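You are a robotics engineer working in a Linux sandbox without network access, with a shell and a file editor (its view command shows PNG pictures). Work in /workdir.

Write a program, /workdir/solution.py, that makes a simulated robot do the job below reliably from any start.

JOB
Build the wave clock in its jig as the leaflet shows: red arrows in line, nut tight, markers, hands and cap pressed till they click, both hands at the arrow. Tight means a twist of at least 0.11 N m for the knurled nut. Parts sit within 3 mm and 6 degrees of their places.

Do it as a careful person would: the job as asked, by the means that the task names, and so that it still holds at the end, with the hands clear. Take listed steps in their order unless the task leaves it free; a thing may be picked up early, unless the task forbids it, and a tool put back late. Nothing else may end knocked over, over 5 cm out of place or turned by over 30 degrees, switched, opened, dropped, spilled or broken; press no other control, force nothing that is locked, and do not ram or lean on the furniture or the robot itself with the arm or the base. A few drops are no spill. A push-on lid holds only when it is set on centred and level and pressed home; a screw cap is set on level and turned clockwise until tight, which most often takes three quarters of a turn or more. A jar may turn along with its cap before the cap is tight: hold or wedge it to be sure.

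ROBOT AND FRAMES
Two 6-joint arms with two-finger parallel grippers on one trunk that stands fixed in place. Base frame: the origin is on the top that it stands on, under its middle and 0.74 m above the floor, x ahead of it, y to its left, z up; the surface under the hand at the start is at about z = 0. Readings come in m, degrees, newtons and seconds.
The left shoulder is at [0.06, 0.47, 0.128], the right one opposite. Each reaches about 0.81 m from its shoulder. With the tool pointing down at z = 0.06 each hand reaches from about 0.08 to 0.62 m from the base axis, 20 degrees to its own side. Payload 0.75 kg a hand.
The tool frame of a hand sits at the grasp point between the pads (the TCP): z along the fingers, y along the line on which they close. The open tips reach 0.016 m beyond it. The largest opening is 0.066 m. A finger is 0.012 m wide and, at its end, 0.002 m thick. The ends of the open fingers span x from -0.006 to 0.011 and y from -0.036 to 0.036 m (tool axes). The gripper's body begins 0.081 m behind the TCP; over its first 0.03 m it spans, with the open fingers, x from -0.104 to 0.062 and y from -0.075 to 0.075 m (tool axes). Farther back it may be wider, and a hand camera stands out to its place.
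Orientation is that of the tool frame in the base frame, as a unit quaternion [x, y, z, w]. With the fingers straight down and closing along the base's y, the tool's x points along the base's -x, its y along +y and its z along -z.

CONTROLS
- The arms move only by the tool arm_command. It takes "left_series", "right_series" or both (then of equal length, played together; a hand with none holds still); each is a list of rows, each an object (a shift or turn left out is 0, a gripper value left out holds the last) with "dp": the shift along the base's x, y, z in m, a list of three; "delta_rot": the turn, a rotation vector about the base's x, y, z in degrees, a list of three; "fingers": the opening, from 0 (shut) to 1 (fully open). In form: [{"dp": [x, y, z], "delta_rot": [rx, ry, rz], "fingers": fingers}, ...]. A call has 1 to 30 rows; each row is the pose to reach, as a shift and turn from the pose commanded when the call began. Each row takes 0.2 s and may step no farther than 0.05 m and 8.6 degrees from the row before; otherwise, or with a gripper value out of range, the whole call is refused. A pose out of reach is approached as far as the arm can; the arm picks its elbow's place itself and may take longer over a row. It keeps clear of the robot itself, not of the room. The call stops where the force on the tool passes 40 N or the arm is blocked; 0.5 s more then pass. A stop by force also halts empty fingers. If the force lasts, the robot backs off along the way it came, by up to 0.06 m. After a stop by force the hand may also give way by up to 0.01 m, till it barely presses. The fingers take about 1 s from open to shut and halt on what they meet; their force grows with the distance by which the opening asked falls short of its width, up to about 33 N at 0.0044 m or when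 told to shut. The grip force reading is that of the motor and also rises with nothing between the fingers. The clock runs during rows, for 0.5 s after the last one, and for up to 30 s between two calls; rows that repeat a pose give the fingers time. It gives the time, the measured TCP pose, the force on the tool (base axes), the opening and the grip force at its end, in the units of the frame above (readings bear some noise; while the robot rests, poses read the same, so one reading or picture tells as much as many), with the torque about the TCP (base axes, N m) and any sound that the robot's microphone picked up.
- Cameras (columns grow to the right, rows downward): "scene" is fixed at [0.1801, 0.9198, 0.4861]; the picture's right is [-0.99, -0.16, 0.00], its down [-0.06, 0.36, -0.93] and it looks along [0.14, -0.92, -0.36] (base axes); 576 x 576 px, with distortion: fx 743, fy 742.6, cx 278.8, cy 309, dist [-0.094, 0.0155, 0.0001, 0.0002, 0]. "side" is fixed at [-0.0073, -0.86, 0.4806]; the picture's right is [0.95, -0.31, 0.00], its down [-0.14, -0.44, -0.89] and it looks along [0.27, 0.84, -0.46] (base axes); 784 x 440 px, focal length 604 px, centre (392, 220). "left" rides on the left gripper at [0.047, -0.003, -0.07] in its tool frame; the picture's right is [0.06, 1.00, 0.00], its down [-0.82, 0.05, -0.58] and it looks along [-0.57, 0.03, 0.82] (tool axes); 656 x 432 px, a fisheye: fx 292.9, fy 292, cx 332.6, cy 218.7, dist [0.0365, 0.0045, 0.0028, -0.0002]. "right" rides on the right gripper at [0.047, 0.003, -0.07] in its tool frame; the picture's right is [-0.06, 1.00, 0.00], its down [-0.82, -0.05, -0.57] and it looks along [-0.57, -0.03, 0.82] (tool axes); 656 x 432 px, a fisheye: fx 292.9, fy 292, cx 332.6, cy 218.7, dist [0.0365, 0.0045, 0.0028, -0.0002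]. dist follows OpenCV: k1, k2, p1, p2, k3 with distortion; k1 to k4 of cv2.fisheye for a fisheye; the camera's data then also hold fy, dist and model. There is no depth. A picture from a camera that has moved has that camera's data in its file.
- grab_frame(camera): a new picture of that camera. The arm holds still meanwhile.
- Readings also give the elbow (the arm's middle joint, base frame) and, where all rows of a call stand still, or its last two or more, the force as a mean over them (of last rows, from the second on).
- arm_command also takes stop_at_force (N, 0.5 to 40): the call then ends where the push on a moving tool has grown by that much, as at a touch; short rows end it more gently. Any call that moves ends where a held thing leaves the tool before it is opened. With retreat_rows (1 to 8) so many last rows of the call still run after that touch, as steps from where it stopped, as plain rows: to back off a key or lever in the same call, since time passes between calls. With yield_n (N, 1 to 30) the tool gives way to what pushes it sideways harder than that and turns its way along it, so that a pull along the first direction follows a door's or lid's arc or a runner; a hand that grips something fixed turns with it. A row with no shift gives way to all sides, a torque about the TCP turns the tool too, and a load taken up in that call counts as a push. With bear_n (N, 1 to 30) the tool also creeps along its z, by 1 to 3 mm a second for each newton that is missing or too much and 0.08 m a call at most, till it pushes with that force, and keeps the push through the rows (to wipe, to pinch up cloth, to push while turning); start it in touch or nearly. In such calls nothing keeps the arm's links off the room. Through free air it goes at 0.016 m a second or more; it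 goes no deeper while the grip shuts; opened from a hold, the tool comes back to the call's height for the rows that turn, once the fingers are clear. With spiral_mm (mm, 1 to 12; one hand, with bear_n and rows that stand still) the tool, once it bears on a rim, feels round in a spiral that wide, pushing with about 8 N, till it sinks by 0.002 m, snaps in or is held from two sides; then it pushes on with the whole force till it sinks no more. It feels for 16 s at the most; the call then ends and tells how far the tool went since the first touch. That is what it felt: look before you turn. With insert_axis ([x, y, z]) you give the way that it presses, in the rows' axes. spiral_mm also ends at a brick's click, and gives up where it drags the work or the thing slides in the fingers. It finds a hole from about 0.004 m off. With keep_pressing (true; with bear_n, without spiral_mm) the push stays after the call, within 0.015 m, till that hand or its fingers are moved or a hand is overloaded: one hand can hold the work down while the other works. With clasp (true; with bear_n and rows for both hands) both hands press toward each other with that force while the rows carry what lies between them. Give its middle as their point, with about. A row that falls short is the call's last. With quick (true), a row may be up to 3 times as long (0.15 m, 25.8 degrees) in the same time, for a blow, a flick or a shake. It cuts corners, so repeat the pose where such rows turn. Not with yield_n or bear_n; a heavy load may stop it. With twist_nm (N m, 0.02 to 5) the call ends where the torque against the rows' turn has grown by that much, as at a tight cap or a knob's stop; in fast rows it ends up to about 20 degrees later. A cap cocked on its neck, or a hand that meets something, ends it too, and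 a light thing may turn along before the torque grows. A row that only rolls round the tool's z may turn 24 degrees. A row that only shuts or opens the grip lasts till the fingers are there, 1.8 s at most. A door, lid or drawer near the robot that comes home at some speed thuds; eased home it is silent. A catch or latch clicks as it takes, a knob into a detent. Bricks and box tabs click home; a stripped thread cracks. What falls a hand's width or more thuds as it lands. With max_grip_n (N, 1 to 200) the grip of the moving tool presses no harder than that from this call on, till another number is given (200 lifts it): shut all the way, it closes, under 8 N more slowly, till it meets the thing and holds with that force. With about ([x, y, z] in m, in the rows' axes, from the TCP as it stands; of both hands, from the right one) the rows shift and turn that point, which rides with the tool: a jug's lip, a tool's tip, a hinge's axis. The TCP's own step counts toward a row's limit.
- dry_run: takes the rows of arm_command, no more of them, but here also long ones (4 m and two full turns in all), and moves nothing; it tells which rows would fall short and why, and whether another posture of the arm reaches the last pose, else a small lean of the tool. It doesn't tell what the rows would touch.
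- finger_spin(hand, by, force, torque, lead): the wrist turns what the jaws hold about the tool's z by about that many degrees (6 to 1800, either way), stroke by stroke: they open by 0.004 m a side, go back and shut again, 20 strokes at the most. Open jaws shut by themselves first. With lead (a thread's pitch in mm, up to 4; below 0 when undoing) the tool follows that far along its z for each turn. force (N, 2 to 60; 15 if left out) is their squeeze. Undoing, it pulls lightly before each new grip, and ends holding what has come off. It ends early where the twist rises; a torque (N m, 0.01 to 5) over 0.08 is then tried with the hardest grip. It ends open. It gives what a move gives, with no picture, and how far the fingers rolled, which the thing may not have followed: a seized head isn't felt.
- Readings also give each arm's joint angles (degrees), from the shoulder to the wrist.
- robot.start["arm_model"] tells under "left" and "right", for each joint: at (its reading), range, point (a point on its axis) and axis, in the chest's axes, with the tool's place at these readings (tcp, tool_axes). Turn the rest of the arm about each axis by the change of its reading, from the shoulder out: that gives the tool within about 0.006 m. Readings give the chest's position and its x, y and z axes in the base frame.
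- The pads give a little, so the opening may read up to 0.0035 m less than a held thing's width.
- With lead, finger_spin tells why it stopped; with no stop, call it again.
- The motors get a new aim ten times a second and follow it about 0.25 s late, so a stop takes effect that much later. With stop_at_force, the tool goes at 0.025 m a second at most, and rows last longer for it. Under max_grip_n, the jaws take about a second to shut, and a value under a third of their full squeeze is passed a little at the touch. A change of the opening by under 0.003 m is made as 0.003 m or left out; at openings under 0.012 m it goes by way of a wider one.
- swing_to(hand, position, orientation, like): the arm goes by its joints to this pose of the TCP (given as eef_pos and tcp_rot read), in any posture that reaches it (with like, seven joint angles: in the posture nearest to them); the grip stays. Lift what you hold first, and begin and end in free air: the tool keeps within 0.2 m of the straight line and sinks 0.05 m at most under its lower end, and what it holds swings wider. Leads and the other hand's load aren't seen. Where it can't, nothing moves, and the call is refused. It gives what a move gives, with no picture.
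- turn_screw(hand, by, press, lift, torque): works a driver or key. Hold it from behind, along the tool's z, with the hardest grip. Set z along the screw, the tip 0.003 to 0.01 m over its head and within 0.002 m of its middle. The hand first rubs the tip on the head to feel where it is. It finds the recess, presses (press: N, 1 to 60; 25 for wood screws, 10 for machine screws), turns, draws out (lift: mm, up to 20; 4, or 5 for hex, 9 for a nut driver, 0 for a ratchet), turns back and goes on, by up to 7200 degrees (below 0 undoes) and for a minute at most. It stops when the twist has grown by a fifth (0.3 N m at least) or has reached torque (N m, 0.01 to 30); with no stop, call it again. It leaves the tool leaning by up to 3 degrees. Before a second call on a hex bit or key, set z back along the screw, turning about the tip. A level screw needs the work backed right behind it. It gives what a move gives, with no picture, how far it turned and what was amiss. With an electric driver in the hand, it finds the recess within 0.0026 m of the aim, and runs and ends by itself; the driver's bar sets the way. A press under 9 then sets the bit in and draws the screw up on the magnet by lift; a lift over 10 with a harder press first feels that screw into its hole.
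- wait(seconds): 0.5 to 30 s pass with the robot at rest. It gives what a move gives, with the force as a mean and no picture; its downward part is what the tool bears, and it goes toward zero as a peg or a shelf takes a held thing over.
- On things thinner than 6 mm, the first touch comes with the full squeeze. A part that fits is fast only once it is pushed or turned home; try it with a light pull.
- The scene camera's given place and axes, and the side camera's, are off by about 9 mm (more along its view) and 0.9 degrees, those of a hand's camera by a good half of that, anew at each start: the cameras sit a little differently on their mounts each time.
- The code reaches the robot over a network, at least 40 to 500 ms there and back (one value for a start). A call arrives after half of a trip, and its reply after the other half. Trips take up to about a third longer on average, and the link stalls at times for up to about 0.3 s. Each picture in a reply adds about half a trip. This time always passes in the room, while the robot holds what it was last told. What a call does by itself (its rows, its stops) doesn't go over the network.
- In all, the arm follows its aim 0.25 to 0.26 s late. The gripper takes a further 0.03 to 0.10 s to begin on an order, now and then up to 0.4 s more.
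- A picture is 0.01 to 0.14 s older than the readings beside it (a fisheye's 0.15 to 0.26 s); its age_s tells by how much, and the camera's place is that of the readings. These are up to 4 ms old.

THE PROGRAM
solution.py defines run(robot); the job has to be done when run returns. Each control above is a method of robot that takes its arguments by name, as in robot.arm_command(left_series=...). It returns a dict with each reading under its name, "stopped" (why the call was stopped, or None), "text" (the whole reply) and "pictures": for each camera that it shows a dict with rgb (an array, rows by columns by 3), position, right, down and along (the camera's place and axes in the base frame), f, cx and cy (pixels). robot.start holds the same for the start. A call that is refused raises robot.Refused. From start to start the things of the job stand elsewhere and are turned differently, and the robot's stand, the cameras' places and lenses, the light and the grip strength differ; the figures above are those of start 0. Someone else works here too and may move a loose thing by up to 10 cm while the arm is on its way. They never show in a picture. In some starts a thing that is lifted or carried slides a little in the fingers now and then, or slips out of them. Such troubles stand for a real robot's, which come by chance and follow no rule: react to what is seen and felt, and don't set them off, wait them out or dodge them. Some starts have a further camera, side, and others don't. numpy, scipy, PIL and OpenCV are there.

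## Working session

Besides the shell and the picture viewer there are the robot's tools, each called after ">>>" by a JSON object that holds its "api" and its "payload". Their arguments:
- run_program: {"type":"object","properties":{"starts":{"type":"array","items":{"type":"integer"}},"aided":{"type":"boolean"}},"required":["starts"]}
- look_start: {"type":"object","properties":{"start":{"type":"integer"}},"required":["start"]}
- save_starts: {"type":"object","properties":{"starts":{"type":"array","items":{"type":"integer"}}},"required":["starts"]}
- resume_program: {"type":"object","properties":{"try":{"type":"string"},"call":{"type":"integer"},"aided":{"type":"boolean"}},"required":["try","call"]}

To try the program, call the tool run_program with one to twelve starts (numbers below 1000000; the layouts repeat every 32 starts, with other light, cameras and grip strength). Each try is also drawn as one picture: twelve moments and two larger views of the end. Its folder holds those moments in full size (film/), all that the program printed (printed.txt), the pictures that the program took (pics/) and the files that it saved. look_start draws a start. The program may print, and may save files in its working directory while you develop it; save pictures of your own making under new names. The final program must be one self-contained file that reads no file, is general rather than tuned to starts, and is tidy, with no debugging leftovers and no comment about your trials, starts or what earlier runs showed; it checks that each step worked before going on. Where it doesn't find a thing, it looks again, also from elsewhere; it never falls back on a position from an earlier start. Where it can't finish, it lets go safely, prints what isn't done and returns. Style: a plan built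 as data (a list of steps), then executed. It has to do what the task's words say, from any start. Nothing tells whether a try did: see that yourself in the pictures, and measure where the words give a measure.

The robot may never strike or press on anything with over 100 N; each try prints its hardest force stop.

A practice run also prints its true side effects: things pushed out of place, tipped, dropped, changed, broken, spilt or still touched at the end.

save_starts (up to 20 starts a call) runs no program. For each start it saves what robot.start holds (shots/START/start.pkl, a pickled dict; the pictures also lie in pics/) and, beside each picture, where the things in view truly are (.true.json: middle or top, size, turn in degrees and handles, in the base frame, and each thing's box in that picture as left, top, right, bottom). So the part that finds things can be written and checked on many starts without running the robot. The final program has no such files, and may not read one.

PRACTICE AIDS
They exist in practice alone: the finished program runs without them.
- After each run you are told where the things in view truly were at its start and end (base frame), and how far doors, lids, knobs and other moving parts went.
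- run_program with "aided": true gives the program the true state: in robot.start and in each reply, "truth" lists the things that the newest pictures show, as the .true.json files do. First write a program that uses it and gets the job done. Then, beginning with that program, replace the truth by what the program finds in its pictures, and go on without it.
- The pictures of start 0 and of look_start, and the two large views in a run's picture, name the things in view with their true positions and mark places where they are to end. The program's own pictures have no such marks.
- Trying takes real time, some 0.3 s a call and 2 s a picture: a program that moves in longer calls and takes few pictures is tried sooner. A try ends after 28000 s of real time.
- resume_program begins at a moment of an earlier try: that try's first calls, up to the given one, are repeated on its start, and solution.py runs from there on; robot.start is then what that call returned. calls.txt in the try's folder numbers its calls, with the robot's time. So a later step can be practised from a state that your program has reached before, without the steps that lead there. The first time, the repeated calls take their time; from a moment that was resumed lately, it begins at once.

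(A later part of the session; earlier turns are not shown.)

View /workdir/tmp/m.png

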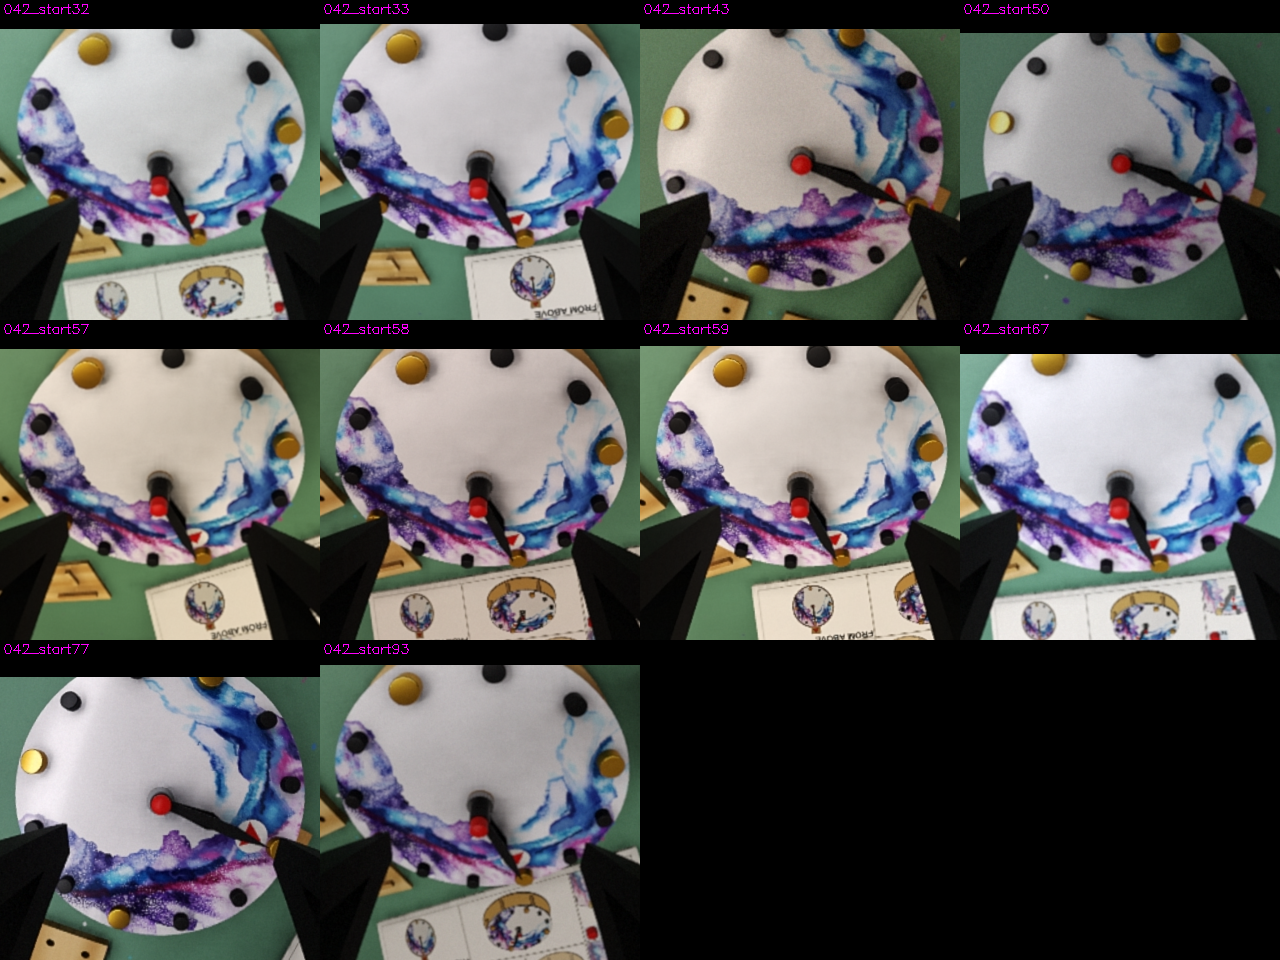

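```bash
cd /workdir/src; cat a_geometry.py b_camera.py
```

```text
"""Builds the wave clock in its jig.

The hand cameras first calibrate both arms on the jig, the trays and the dial. The leaflet's steps
are then drawn up as a list and carried out one by one, each checked by sight before the next.
Lengths are in metres and angles in degrees unless a name or a comment says otherwise.
"""
import itertools
import re
from contextlib import suppress
from dataclasses import dataclass
from functools import lru_cache, partial

import cv2
import numpy as np
from scipy import ndimage
from scipy.spatial.transform import Rotation

# ---------------------------------------------------------------- geometry

MM = 0.001
X, Y, Z = np.eye(3)
DOWN = np.diag([-1.0, 1.0, -1.0])


def turn(vector):
    """Rotation matrix of a rotation vector."""
    return cv2.Rodrigues(np.radians(np.asarray(vector, float)))[0]


def turn_of(matrix):
    """Rotation vector of a rotation matrix."""
    return Rotation.from_matrix(matrix).as_rotvec(degrees=True)


def norm(v):
    return np.linalg.norm(v, axis=-1)


def unit(v):
    v = np.asarray(v, float)
    return v / (norm(v)[..., None] + 1e-12)


def wrap(angle, period=360.0):
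    return (angle + period / 2) % period - period / 2


def bearing(v):
    return float(np.degrees(np.arctan2(v[1], v[0])))


def heading(angle):
    a = np.radians(angle)
    return np.stack([np.cos(a), np.sin(a), np.zeros_like(a)], -1)


def angle_between(a, b):
    return float(np.degrees(np.arccos(np.clip(unit(a) @ unit(b), -1, 1))))


def attitude(yaw, pitch=0.0, roll=0.0):
    """Tool axes: fingers down, swung forward by pitch towards the bearing yaw, rolled about themselves."""
    return turn(Z * yaw) @ turn(-Y * pitch) @ DOWN @ turn(Z * roll)


class Pose:
    """A rigid placement: origin p and axes R."""

    def __init__(self, p=(0, 0, 0), R=np.eye(3)):
        self.p, self.R = np.array(p, float), np.array(R, float)

    def __matmul__(self, other):
        return Pose(self.p + self.R @ other.p, self.R @ other.R)

    def __call__(self, points):
        return np.asarray(points, float) @ self.R.T + self.p

    def inverse(self):
        return Pose(-self.R.T @ self.p, self.R.T)

    def shifted(self, by):
        return Pose(self.p + by, self.R)

    def turned(self, vector, about=None):
        about, R = self.p if about is None else about, turn(vector)
        return Pose(about + R @ (self.p - about), R @ self.R)

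    def towards(self, other, part):
        return Pose(self.p + (other.p - self.p) * part, turn(turn_of(other.R @ self.R.T) * part) @ self.R)

    @property
    def yaw(self):
        return bearing(self.R[:, 0])

    @property
    def tilt(self):
        return angle_between(self.R[:, 2], Z)


def level(p, yaw=0.0):
    return Pose(p, turn(Z * yaw))


# ---------------------------------------------------------------- the arms' linkage

SIDES = ('left', 'right')
SENSE = {'left': -1.0, 'right': 1.0}
SHOULDER = {'left': np.array([0.06, 0.47, 0.128]), 'right': np.array([0.06, -0.47, 0.128])}
LINKS = np.array([[0, 0, 0], [0.06, 0, 0.3], [0, 0, 0.3], [0, 0, 0], [0, 0, 0], [0, 0, 0.2]])


def forward(side, q, base=None):
    """The tool's pose at joint angles q, with a point on each joint's axis and that axis."""
    base = base or Pose(SHOULDER[side])
    p, R, points, axes = base.p, base.R, [], []
    for axis, angle, link in zip((Z * SENSE[side], Y, Y, Z * SENSE[side], Y, Z * SENSE[side]), q, LINKS):
        points.append(p)
        axes.append(R @ axis)
        R = R @ turn(axis * angle)
        p = p + R @ link
    return Pose(p, R), np.array(points), np.array(axes)


def inverse(side, tool, base=None, wrist_down=True):
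    """Joint angles for a tool pose (elbow up, wrist bent down or up), or None beyond the arm's length."""
    tool = (base or Pose(SHOULDER[side])).inverse() @ tool
    wrist = tool.p - LINKS[5, 2] * tool.R[:, 2]
    upper, fore, crook = norm(LINKS[1]), norm(LINKS[2]), np.arctan2(LINKS[1, 0], LINKS[1, 2])
    cosine = (wrist @ wrist - upper ** 2 - fore ** 2) / (2 * upper * fore)
    if abs(cosine) >= 1:
        return None
    bend = np.arccos(cosine)
    lean = np.arctan2(norm(wrist[:2]), wrist[2]) - np.arctan2(fore * np.sin(bend), upper + fore * cosine)
    q = np.degrees([np.arctan2(wrist[1], wrist[0]), lean - crook, bend + crook])
    M = (turn(Z * q[0]) @ turn(Y * (q[1] + q[2]))).T @ tool.R
    hand = np.degrees([np.arctan2(M[1, 2], M[0, 2]), np.arccos(np.clip(M[2, 2], -1, 1)), np.arctan2(M[2, 1], -M[2, 0])])
    if not wrist_down:
        hand = wrap(hand * [1, -1, 1] + [180, 0, 180])
    return np.r_[q, hand] * [SENSE[side], 1, 1, SENSE[side], 1, SENSE[side]]


def slides(directions):
    """Twists (motion of the origin, turn in radians) per millimetre along these directions."""
    return np.c_[directions * MM, np.zeros_like(directions)]


def hinges(points, axes):
    """Twists per degree about these axes."""
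    return np.radians(np.c_[np.cross(points, axes), axes])


# ---------------------------------------------------------------- pictures

LINEAR = ((np.arange(256) / 255.0) ** 2.2).astype(np.float32)


def camera_mount(side):
    """Where a hand camera is meant to sit in its tool's frame."""
    s = -SENSE[side]
    axes = np.array([[0.0603 * s, 0.9982, 0], [-0.8164, 0.0494 * s, -0.5755], [-0.5744, 0.0346 * s, 0.8179]])
    return Pose([0.0474, -0.0029 * s, -0.0703], Rotation.from_matrix(axes.T).as_matrix())


MOUNT = {side: camera_mount(side) for side in SIDES}


class Camera:
    """A fisheye camera at a pose."""

    def __init__(self, pose, focal, centre, dist):
        self.pose, self.p, self.focal, self.centre, self.dist = pose, pose.p, focal, centre, dist

    def at(self, pose):
        return Camera(pose, self.focal, self.centre, self.dist)

    def stretch(self, theta):
        t, k = theta * theta, self.dist
        return 1 + t * (k[0] + t * (k[1] + t * (k[2] + t * k[3])))

    def project(self, points):
        v = (points - self.p) @ self.pose.R
        r = np.hypot(v[..., 0], v[..., 1]) + 1e-12
        theta = np.minimum(np.arctan2(r, v[..., 2]), 1.7)
        return v[..., :2] * (theta * self.stretch(theta) / r)[..., None] * self.focal + self.centre

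    def rays(self, pixels):
        v = (np.asarray(pixels, float) - self.centre) / self.focal
        theta = bent = norm(v) + 1e-12
        for _ in range(6):
            theta = bent / self.stretch(theta)
        return np.concatenate([v * (np.sin(theta) / bent)[..., None], np.cos(theta)[..., None]], -1) @ self.pose.R.T

    def on_level(self, pixels, z):
        rays = self.rays(pixels)
        return self.p + rays * ((z - self.p[2]) / np.minimum(rays[..., 2:], -1e-3))

    def slope(self, points, normals):
        """How many pixels the points' images move along the normals, per metre along x, y and z."""
        moved = self.project(points[:, None] + 1e-5 * np.eye(3)) - self.project(points)[:, None]
        return (moved * normals[:, None]).sum(-1) / 1e-5


def sample(image, pixels):
    """Bilinear values of an image at an array of pixel positions; 0 outside it."""
    shape = pixels.shape[:-1]
    count = int(np.prod(shape))
    grid = np.zeros((count // 512 + 1, 512, 2), np.float32)
    grid.reshape(-1, 2)[:count] = pixels.reshape(-1, 2)
    values = cv2.remap(image, grid, None, cv2.INTER_LINEAR)
    return values.reshape(-1, *image.shape[2:])[:count].reshape(shape + image.shape[2:])


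@dataclass
class Outline:
    """Points on a thing's edges, each with the edge's direction and a direction out of the thing."""
    points: np.ndarray
    along: np.ndarray
    out: np.ndarray

    def __add__(self, other):
        return Outline(*(np.vstack(pair) for pair in zip(vars(self).values(), vars(other).values())))

    def __getitem__(self, keep):
        return Outline(self.points[keep], self.along[keep], self.out[keep])

    def placed(self, pose):
        return Outline(pose(self.points), self.along @ pose.R.T, self.out @ pose.R.T)

    def flipped(self):
        return Outline(self.points, self.along, -self.out)

    def facing(self, eye):
        """The cosine between each point's way out and its way to the eye."""
        return (unit(eye - self.points) * self.out).sum(1)

    def seen_by(self, camera):
        """The points' pixels and the outward normals in the picture."""
        pixels = camera.project(self.points)
        tangent = unit(camera.project(self.points + 1e-5 * self.along) - pixels)
        normal = tangent[:, ::-1] * [1, -1]
        outward = ((camera.project(self.points + 1e-5 * self.out) - pixels) * normal).sum(1)
        return pixels, normal * np.where(outward < 0, -1, 1)[:, None]


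def joined(outlines):
    return sum(outlines, Outline(*np.zeros((3, 0, 3))))


def circle(centre, radius, count):
    out = heading(np.arange(count) * 360.0 / count)
    return Outline(np.asarray(centre, float) + radius * out, np.cross(Z, out), out)


def line(a, b, out, count, margin=0.06):
    a, b = np.asarray(a, float), np.asarray(b, float)
    points = a + np.outer(np.linspace(margin, 1 - margin, count), b - a)
    return Outline(points, np.tile(unit(b - a), (count, 1)), np.tile(unit(out), (count, 1)))


def polygon(corners, z, spacing, closed=True):
    """The edges between corners that run anticlockwise on the level z."""
    corners = [np.array([x, y, z]) for x, y in corners]
    pairs = zip(corners, corners[1:] + corners[:1] * closed)
    return joined(line(a, b, np.cross(b - a, Z), max(2, int(norm(b - a) / spacing))) for a, b in pairs)


def rectangle(length, width):
    return [(length / 2, -width / 2), (length / 2, width / 2), (-length / 2, width / 2), (-length / 2, -width / 2)]


def strongest_rise(image, pixels, normals, reach):
    """Offset along each normal, within reach pixels, where the image rises (a colour image: changes) most; and by how much."""
    steps = np.arange(-np.ceil(reach) - 4, np.ceil(reach) + 4.1, 0.5)
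    grid = pixels[:, None] + normals[:, None] * steps[:, None]
    aside = (normals[:, ::-1] * [1, -1])[:, None]
    profile = sum(sample(image, grid + aside * k) for k in (-1, 0, 1)) / 3
    rise = ndimage.gaussian_filter1d(profile, 1.6, axis=1, order=1) * 2
    rise = norm(rise) if image.ndim == 3 else rise
    best = np.where(np.abs(steps) <= reach, rise * (1 - 0.4 * (steps / reach) ** 2), -np.inf).argmax(1)
    rows = np.arange(len(best))
    best += np.argmax([rise[rows, best + k] for k in (-1, 0, 1)], axis=0) - 1
    a, b, c = (rise[rows, best + k] for k in (-1, 0, 1))
    offset = steps[best] + 0.25 * np.clip((a - c) / np.minimum(a - 2 * b + c, -1e-9), -1, 1)
    return offset, np.where((b >= a) & (b >= c), b, 0)


# Edges of a finger, in millimetres from its pad's plane (tool axes): across the tip, up the far side, up the back.
FINGER_EDGES = np.array([[[8.6, 0, 15.6], [-1.4, -0.1, 15.6]], [[-1.35, -0.15, 15.6], [-10.8, 2.5, -10.4]], [[8.5, 1.95, 15.6], [13.8, 13.15, -10.4]]])
FINGER_HULL = np.array([[8.6, 0, 15.6], [-1.4, -0.1, 15.6], [8.5, 1.95, 15.6], [-1.4, 1.95, 15.6], [-10.8, 2.5, -10.4], [13.8, 13.2, -10.4],
                        [-28, 7, -58], [36, 7, -58], [24, 25, -38], [36, 30, -58], [-28, 30, -58]])


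def finger_points(points, width, sign):
    return (points * MM + Y * width / 2) * [1, sign, 1]


def finger_outline(width):
    """The fingers' visible edges in the tool's frame."""
    parts = []
    for sign in (1, -1):
        for (a, b), out, count, margin in zip(finger_points(FINGER_EDGES, width, sign), (Z, -Y * sign, Y * sign), (6, 14, 12), (0.22, 0.1, 0.12)):
            parts.append(line(a, b, out, count, margin))
    return joined(parts)


class Picture:
    """A hand camera's picture with the joint angles it was taken at, and its colours sorted."""

    def __init__(self, side, data, q, width, cal):
        self.side, self.q, self.width, self.rgb, self.cal = side, q, width, data['rgb'], cal
        self.lens = Camera(MOUNT[side], np.array([data['f'], data['fy']]), np.array([data['cx'], data['cy']]) - 0.5, data['dist'])
        self.sightings, self.equations = {}, None

    @lru_cache(maxsize=48)
    def layer(self, name):
        return getattr(self, 'make_' + name)()

    def make_colour(self):
        """Linear colours, scaled so that the green bench has the same colour in every light."""
        colour = LINEAR[self.rgb]
        coarse = cv2.resize(colour, None, fx=0.25, fy=0.25, interpolation=cv2.INTER_AREA).reshape(-1, 3)
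        bench = coarse[(coarse[:, 0] < 0.7 * coarse[:, 1]) & (coarse[:, 2] < 0.85 * coarse[:, 1]) & (coarse[:, 1] > 0.03)]
        if len(bench) < 200:
            return colour
        cast = np.median(bench / bench[:, 1:2], axis=0)
        gain = (np.array([0.43, 1, 0.55]) / cast) ** 0.6 * 0.2 / np.percentile(bench[:, 1], 65)
        return colour * gain.astype(np.float32)

    def make_smooth(self):
        return cv2.GaussianBlur(self.layer('colour'), (0, 0), 1.0)

    def make_light(self):
        return self.layer('colour').mean(2)

    def make_shade(self):
        return np.sqrt(self.layer('light'))

    def make_tint(self):
        """Colours in which a change of hue counts for more than a change of brightness."""
        root = np.sqrt(self.layer('colour') + 0.002)
        return root - 0.7 * root.mean(2, keepdims=True)

    def make_warmth(self):
        return self.layer('colour')[..., 0] - 0.8 * self.layer('colour')[..., 1]

    def make_hue(self):
        """Logarithms of red over green and of blue over green."""
        logs = np.log(self.layer('smooth') + 0.003)
        return np.dstack([logs[..., 0] - logs[..., 1], logs[..., 2] - logs[..., 1]])

    def make_bench(self):
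        red, blue = self.layer('hue').transpose(2, 0, 1)
        return ((red < -0.3) & (blue < -0.15)).astype(np.float32)

    def make_wood(self):
        red, blue = self.layer('hue').transpose(2, 0, 1)
        return ((red > 0.05) & (blue < -0.5) & (red < 1.3)).astype(np.float32)

    def make_black(self):
        red, blue = self.layer('hue').transpose(2, 0, 1)
        return ((self.layer('smooth').mean(2) < 0.05) & (red > -0.3) & (red < 0.45) & (blue > -0.55) & (blue < 0.5)).astype(np.float32)

    def make_gold(self):
        red, blue = self.layer('hue').transpose(2, 0, 1)
        gleam = (red > -0.25) & (blue < -0.4) & (red + 0.25 * blue < -0.17)
        return np.maximum((blue < -1.95) & (red < 1.1), 0.7 * gleam).astype(np.float32)

    def make_steel(self):
        red, blue = self.layer('hue').transpose(2, 0, 1)
        return ((self.layer('smooth').mean(2) > 0.04) & (red > -0.25) & (red < 0.3) & (blue > -0.5) & (blue < 0.3)).astype(np.float32)

    def make_red(self):
        red, blue = self.layer('hue').transpose(2, 0, 1)
        return ((red > 1.2) & (red - blue > 1.2) & (blue > -0.9)).astype(np.float32)

    def make_clear(self):
        """1 where neither the fingers nor the lens's rim hide the view."""
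        clear = np.zeros(self.rgb.shape[:2], np.uint8)
        cv2.circle(clear, tuple(self.lens.centre.astype(int).tolist()), 322, 1, -1)
        clear[:3], clear[-3:], clear[:, :3], clear[:, -3:] = 0, 0, 0, 0
        for sign in (1, -1):
            corners = finger_points(FINGER_HULL, self.width, sign)
            chords = corners[:, None, None] + (corners - corners[:, None])[:, :, None] * np.linspace(0, 1, 12)[:, None]
            cv2.polylines(clear, self.lens.at(self.cal.mount(self.side)).project(chords).reshape(-1, 12, 2).round().astype(np.int32), False, 0, 5)
        count, labels, stats, _ = cv2.connectedComponentsWithStats(clear, connectivity=4)
        return (labels == 1 + stats[1:, cv2.CC_STAT_AREA].argmax()).astype(np.float32)
```

```bash
cd /workdir/src; cat c_calibration.py d_landmarks.py
```

```text
# ---------------------------------------------------------------- calibration

@dataclass
class Edges:
    """Points on a thing's edges (in its own frame), where a picture shows them, and how many were looked for."""
    points: np.ndarray
    pixels: np.ndarray
    normals: np.ndarray
    sought: int
    scatter: float


class Calibration:
    """One least-squares estimate of both arms' errors and of the landmarks' places. Its unknowns are in mm and degrees."""
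    SHAKE = np.array([0.12, 0.12, 0.12, 0.04, 0.04, 0.04])

    def __init__(self):
        self.x, self.sigma, self.covariance = np.zeros(0), np.zeros(0), np.zeros((0, 0))
        self.blocks, self.homes, self.shapes, self.pictures = {}, {}, {}, []
        for side in SIDES:
            self.add_block(side + ' arm', [7, 7, 2, 0.5, 0.5, 1, 0.7, 0.7, 2.5, 2.5, 2.5])
            self.add_block(side + ' mount', [3.5, 3.5, 3.5, 0.4, 0.4, 0.4])
            self.add_block(side + ' lens', [0.15, 0.4, 0.4])

    def add_block(self, name, sigma):
        self.blocks[name] = np.arange(len(sigma)) + len(self.x)
        self.x, self.sigma = np.r_[self.x, np.zeros(len(sigma))], np.r_[self.sigma, sigma]
        self.covariance = np.pad(self.covariance, (0, len(sigma))) + np.diag(np.r_[0 * self.x[:-len(sigma)], np.square(sigma)])

    def add_landmark(self, name, shape, home):
        """Enters a thing that stands level, at a known height, somewhere near its home pose."""
        self.homes[name], self.shapes[name] = home, shape
        self.add_block(name, [30, 30, 0.01, 0.002, 0.002, 8])

    def landmark(self, name):
        x = self.x[self.blocks[name]]
        return self.homes[name].turned(x[3:]).shifted(x[:3] * MM)

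    def base(self, side):
        x = self.x[self.blocks[side + ' arm']]
        return Pose(SHOULDER[side] + x[:3] * MM, turn([x[3], x[4], 0]))

    def zeros(self, side):
        return self.x[self.blocks[side + ' arm']][5:]

    def mount(self, side):
        x = self.x[self.blocks[side + ' mount']]
        return MOUNT[side].turned(x[3:]).shifted(x[:3] * MM)

    def tool(self, side, q):
        """Where the tool truly is when the joints read q."""
        return forward(side, q + self.zeros(side), self.base(side))[0]

    def joints(self, side, tool, wrist_down=True):
        """What the joints read when the tool truly has this pose."""
        q = inverse(side, tool, self.base(side), wrist_down)
        return None if q is None else q - self.zeros(side)

    def camera(self, picture):
        x, lens = self.x[self.blocks[picture.side + ' lens']], picture.lens
        pose = self.tool(picture.side, picture.q) @ self.mount(picture.side)
        return Camera(pose, lens.focal * (1 + x[0] / 100), lens.centre + x[1:], lens.dist)

    def place(self, picture, landmark):
        return self.tool(picture.side, picture.q) if landmark == 'fingers' else self.landmark(landmark)

    def shape(self, picture, landmark):
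        return partial(finger_shape, picture.width) if landmark == 'fingers' else self.shapes[landmark]

    def linearise(self, picture, landmark, edges):
        """Residuals in pixels, their derivatives by all unknowns, and by a shake of the hand."""
        side, camera, place = picture.side, self.camera(picture), self.place(picture, landmark)
        tool, points, axes = forward(side, picture.q + self.zeros(side), self.base(side))
        world = place(edges.points)
        pixels, slope = camera.project(world), camera.slope(world, edges.normals)
        wrench = np.c_[slope, np.cross(world, slope)]
        J, shake = np.zeros((len(world), len(self.x))), np.zeros((len(world), 6))
        J[:, self.blocks[side + ' mount']] = -wrench @ np.vstack([slides(tool.R.T), hinges(camera.p, tool.R.T)]).T
        J[:, self.blocks[side + ' lens']] = np.c_[((pixels - camera.centre) * edges.normals).sum(1) / 100, edges.normals]
        if landmark != 'fingers':
            J[:, self.blocks[side + ' arm']] = -wrench @ np.vstack([slides(np.eye(3)), hinges(points[0], np.eye(3)[:2]), hinges(points, axes)]).T
            J[:, self.blocks[landmark]] = wrench @ np.vstack([slides(np.eye(3)), hinges(place.p, np.eye(3))]).T
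            shake = wrench @ np.vstack([slides(np.eye(3)), hinges(camera.p, np.eye(3))]).T * self.SHAKE
        return ((pixels - edges.pixels) * edges.normals).sum(1), J, shake

    def spread(self, picture, landmark):
        """The present uncertainty, in pixels, of where a picture shows a landmark's edges."""
        place, camera = self.place(picture, landmark), self.camera(picture)
        outline = joined(outline for outline, _ in shown_sets(self.shape(picture, landmark), place, picture, camera))
        if len(outline.points) < 8:
            return 0.0
        J = self.linearise(picture, landmark, Edges(outline.points, *outline.placed(place).seen_by(camera), 0, 1))[1]
        return float(np.sqrt(np.percentile(((J @ self.covariance) * J).sum(1), 90)))

    def set_up(self, picture):
        """A picture's share of the normal equations, with outliers weighed down and the shake eliminated."""
        parts = [np.column_stack(self.linearise(picture, name, edges)) / edges.scatter for name, edges in picture.sightings.items() if len(edges.points)]
        if not parts:
            picture.equations = None
            return
        rows = np.vstack(parts)
        rows /= np.sqrt(1 + (rows[:, :1] / 1.5) ** 2)
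        used = np.flatnonzero(np.abs(rows[:, 1:-6]).max(0))
        main, shake = np.c_[rows[:, 0], rows[:, 1 + used]], rows[:, -6:]
        mixed = shake.T @ main
        normal = main.T @ main - mixed.T @ np.linalg.solve(shake.T @ shake + np.eye(6), mixed)
        picture.equations = used, normal[1:, 1:], normal[1:, 1:] @ self.x[used] - normal[1:, 0]

    def solve(self, pictures, rounds=2):
        for _ in range(rounds):
            for picture in pictures:
                self.set_up(picture)
            A, b = np.diag(self.sigma ** -2.0), np.zeros(len(self.x))
            for used, share, pull in (p.equations for p in self.pictures if p.equations):
                A[np.ix_(used, used)] += share
                b[used] += pull
            self.covariance = np.linalg.inv(A)
            self.x = self.covariance @ b

    def absorb(self, picture, landmarks, reach=None):
        """Finds the landmarks' edges in a picture, searching ever more narrowly, and takes them into the estimate."""
        if picture not in self.pictures:
            self.pictures.append(picture)
        reach = float(np.clip(reach or 3 * max(self.spread(picture, name) for name in landmarks), 4, 40))
        while True:
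            for name in landmarks:
                picture.sightings[name] = shape_edges(self.shape(picture, name), self.place(picture, name), picture, self.camera(picture), max(reach, 2))
            self.solve([picture])
            if reach < 2:
                return
            reach *= 0.6



# ---------------------------------------------------------------- the jig, the trays and the dial

JIG_RADIUS, JIG_FLOOR, TAB_END, TAB_HALF = 0.1147, 0.006, 0.1497, 0.0247
POCKET_INNER, POCKET_OUTER, POCKET_FLOOR, POCKET_TOP = 0.0288, 0.035, 0.030, 0.036
POSTS, POST_TOP = 0.1 * heading(-15.0 + 60 * np.arange(6)), 0.049
BOARDS = {'rack': (0.1596, 0.1196, 0.012), 'tray': (0.2494, 0.0994, 0.008)}
RACK_HOLES = np.array([[x, y, 0.012] for x in (-0.06, -0.02, 0.02, 0.06) for y in (-0.04, 0, 0.04)])
BARS = [([x, -0.025, 0], 0.008, 0.034) for x in (-0.09, -0.03, 0.03)] + [([x, 0.025, 0], 0.07, 0.008) for x in (-0.075, 0.05)]
BAR_TOP, LEAFLET_LENGTH = 0.016, 0.42
DIAL_RADIUS, DIAL_THICKNESS, HOLE_RING, STAND_HEIGHT = 0.110, 0.006, 0.09625, 0.040
HOURS = range(1, 13)


def dial_hole(hour):
    """An hour's hole in the dial's frame, whose origin is the middle of the face and whose x is the arrow."""
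    return HOLE_RING * heading(-30.0 * hour)


def hole_radius(hour):
    return 0.00325 if hour % 3 else 0.00425


# A shape gives a thing's edges as seen from an eye (both in its own frame), each with the sort of step it shows.

def finger_shape(width, eye):
    return [(finger_outline(width), 'dark')]


def dial_shape(eye, hours=HOURS, centre=True, marked=()):
    """The dial's rim, the holes of these hours, the hole in its centre, and the small markers at the marked hours."""
    rim = circle([0, 0, 0], DIAL_RADIUS, 120)
    holes = [circle(dial_hole(hour), hole_radius(hour), 12) for hour in hours] + [circle([0, 0, 0], 0.00433, 12)] * centre
    for hour in marked:
        top, foot = (circle(dial_hole(hour) + Z * z, 0.0064, 16) for z in (0.0098, 0.0002))
        holes += [top[top.facing(eye) < 0], foot[foot.facing(eye) > 0]]
    return [(rim[rim.facing(eye) < 0], 'rim'), (joined(holes), 'hole')]


def slab_shape(top, thickness, eye):
    side_seen = top.facing(eye) * thickness / norm(top.points - eye)
    return [(top[side_seen <= 0.001], 'board'), (top[side_seen > 0.001], 'crease')]


def board_shape(name, eye):
    length, breadth, thickness = BOARDS[name]
    return slab_shape(polygon(rectangle(length, breadth), thickness, 0.006), thickness, eye)


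def jig_shape(eye, turned=True, pocket=True):
    """The jig's base; with turned also its tab, and with pocket the walls that take the movement."""
    top, walls = circle([0, 0, JIG_FLOOR], JIG_RADIUS, 120), []
    if turned:
        tab = [(JIG_RADIUS, -TAB_HALF), (TAB_END, -TAB_HALF), (TAB_END, TAB_HALF), (JIG_RADIUS, TAB_HALF)]
        top = top[top.points[:, 0] < JIG_RADIUS * 0.965] + polygon(tab, JIG_FLOOR, 0.006, False)
    if turned and pocket:
        outer, inner = (polygon([(w, 0.014), (w, w), (-w, w), (-w, -w), (w, -w), (w, -0.014)], POCKET_TOP, 0.006, False) for w in (POCKET_OUTER, POCKET_INNER))
        walls = outer + inner.flipped()
        walls = [(walls[walls.facing(eye) < 0], 'wall')]
    return slab_shape(top, JIG_FLOOR, eye) + walls


def shown_sets(shape, place, picture, camera):
    for outline, sort in shape(place.inverse()(camera.p)):
        points = place(outline.points)
        shown = (sample(picture.layer('clear'), camera.project(points)) > 0.99) & (norm(points - camera.p) < 0.55)
        yield (outline if sort == 'dark' else outline[shown]), sort


def shape_edges(shape, place, picture, camera, reach):
    """Looks for a shape's edges within reach pixels of where they are expected."""
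    light, bench, wood, clear = (picture.layer(name) for name in ('light', 'bench', 'wood', 'clear'))
    coarse, found, shown = reach > 5, [(np.zeros((0, 3)), np.zeros((0, 2)), np.zeros((0, 2)))], 0
    for outline, sort in shown_sets(shape, place, picture, camera):
        if len(outline.points) == 0 or (coarse and sort in ('hole', 'wall')):
            continue
        pixels, normals = outline.placed(place).seen_by(camera)
        if sort in ('board', 'crease'):
            image, least = (bench - wood, 0.1) if coarse else (-picture.layer('warmth'), 0.01)
        elif sort == 'rim':
            image, least = (bench + wood, 0.1) if coarse else (-light, 0.015)
        else:
            image, least = (picture.layer('shade'), 0.02) if coarse else (light, 0.008)
        offset, rise = strongest_rise(image, pixels, normals, reach)
        pixels = pixels + normals * offset[:, None]
        inner, outer = pixels - 3.5 * normals, pixels + 3.5 * normals
        good = rise > least
        if sort == 'dark':
            good &= sample(light, inner) < 0.3 * sample(light, outer)
        else:
            good &= np.minimum(sample(clear, inner), sample(clear, outer)) > 0.99
        if sort == 'board' or (sort == 'crease' and coarse):
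            good &= np.minimum(sample(wood, inner), sample(bench, outer)) > 0.5
        elif sort == 'crease':
            good &= np.minimum(sample(wood, inner), sample(wood, pixels + 3 * normals)) > 0.5
        elif sort == 'rim':
            good &= sample(wood, inner) < 0.5
        elif sort == 'hole':
            good &= sample(light, pixels - 2 * normals) < 0.6 * sample(light, outer)
        found.append((outline.points[good], pixels[good], normals[good]))
        shown += len(good)
    return Edges(*map(np.concatenate, zip(*found)), shown, max(0.4, reach / 5))


def top_view(cal, pictures, image_of, z, step=0.004):
    """The mean of a layer over pictures, laid out on the level z; with the places of its cells."""
    cells = np.stack(np.meshgrid(np.arange(-0.1, 0.8, step), np.arange(-0.6, 0.6, step), [z], indexing='ij'), -1)[:, :, 0]
    total, count = np.zeros(cells.shape[:2], np.float32), np.zeros(cells.shape[:2], np.float32)
    for picture in pictures:
        camera = cal.camera(picture)
        pixels = camera.project(cells)
        clear = sample(picture.layer('clear'), pixels) * (unit(camera.p - cells)[..., 2] > 0.5)
        total += clear * sample(image_of(picture), pixels)
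        count += clear
    return total / np.maximum(count, 1), cells


def spot_landmark(cal, pictures, name, allowed):
    """The rough pose at which a landmark best fits the pictures, among the cells that are allowed; and how well, from 0 to 1."""
    grid = np.stack(np.meshgrid(*[np.arange(-56, 57) * 0.004] * 2, [0], indexing='ij'), -1)[:, :, 0]
    if name in ('dial', 'leaflet'):
        view, cells = top_view(cal, pictures, lambda p: (1 - p.layer('wood')) * (p.layer('light') > 0.04) - 2 * p.layer('bench'), STAND_HEIGHT * (name == 'dial'))
    else:
        view, cells = top_view(cal, pictures, lambda p: p.layer('wood') - p.layer('bench'), 0.01)
    best = (-1, None)
    for yaw in {'dial': [0], 'jig': [0], 'leaflet': range(-24, 25, 3)}.get(name, range(-134, -45, 4)):
        x, y, _ = level([0, 0, 0], yaw).inverse()(grid).transpose(2, 0, 1)
        if name in BOARDS:
            outside = np.maximum(np.abs(x) - BOARDS[name][0] / 2, np.abs(y) - BOARDS[name][1] / 2)
        elif name == 'leaflet':
            outside = np.where(x < 0.03, np.maximum(-x, np.abs(y) - LEAFLET_LENGTH / 2), 1)
        else:
            outside = np.hypot(x, y) - (DIAL_RADIUS if name == 'dial' else JIG_RADIUS)
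        inner, ring = outside < 0, (outside > 0) & (outside < 0.016)
        score = cv2.filter2D(view, -1, (inner / inner.sum() - 0.7 * ring / ring.sum()).astype(np.float32), borderType=cv2.BORDER_CONSTANT) / 1.7
        at = np.unravel_index(np.where(allowed(cells), score, -9).argmax(), score.shape)
        if score[at] > best[0]:
            best = score[at], level(cells[at] * [1, 1, 0] + Z * (name == 'dial') * (STAND_HEIGHT + DIAL_THICKNESS), yaw)
    return best[1], best[0]


def spot_arrow(cal, pictures, centre, radius):
    """The bearing, from a centre, of the red arrow that lies about radius away on the centre's level."""
    angles, radii = np.arange(0, 360, 1.0), radius + np.linspace(-0.012, 0.012, 13)
    cells = centre + heading(angles)[:, None] * radii[:, None]
    votes = np.zeros(len(angles))
    for picture in pictures:
        red, blue = sample(picture.layer('hue'), cal.camera(picture).project(cells)).transpose(2, 0, 1)
        votes += ((red > 1.5) & (red - blue > 1.5)).sum(1)
    votes = ndimage.gaussian_filter1d(votes, 3, mode='wrap')
    return wrap(angles[votes.argmax()]) if votes.max() > 1 else None
```

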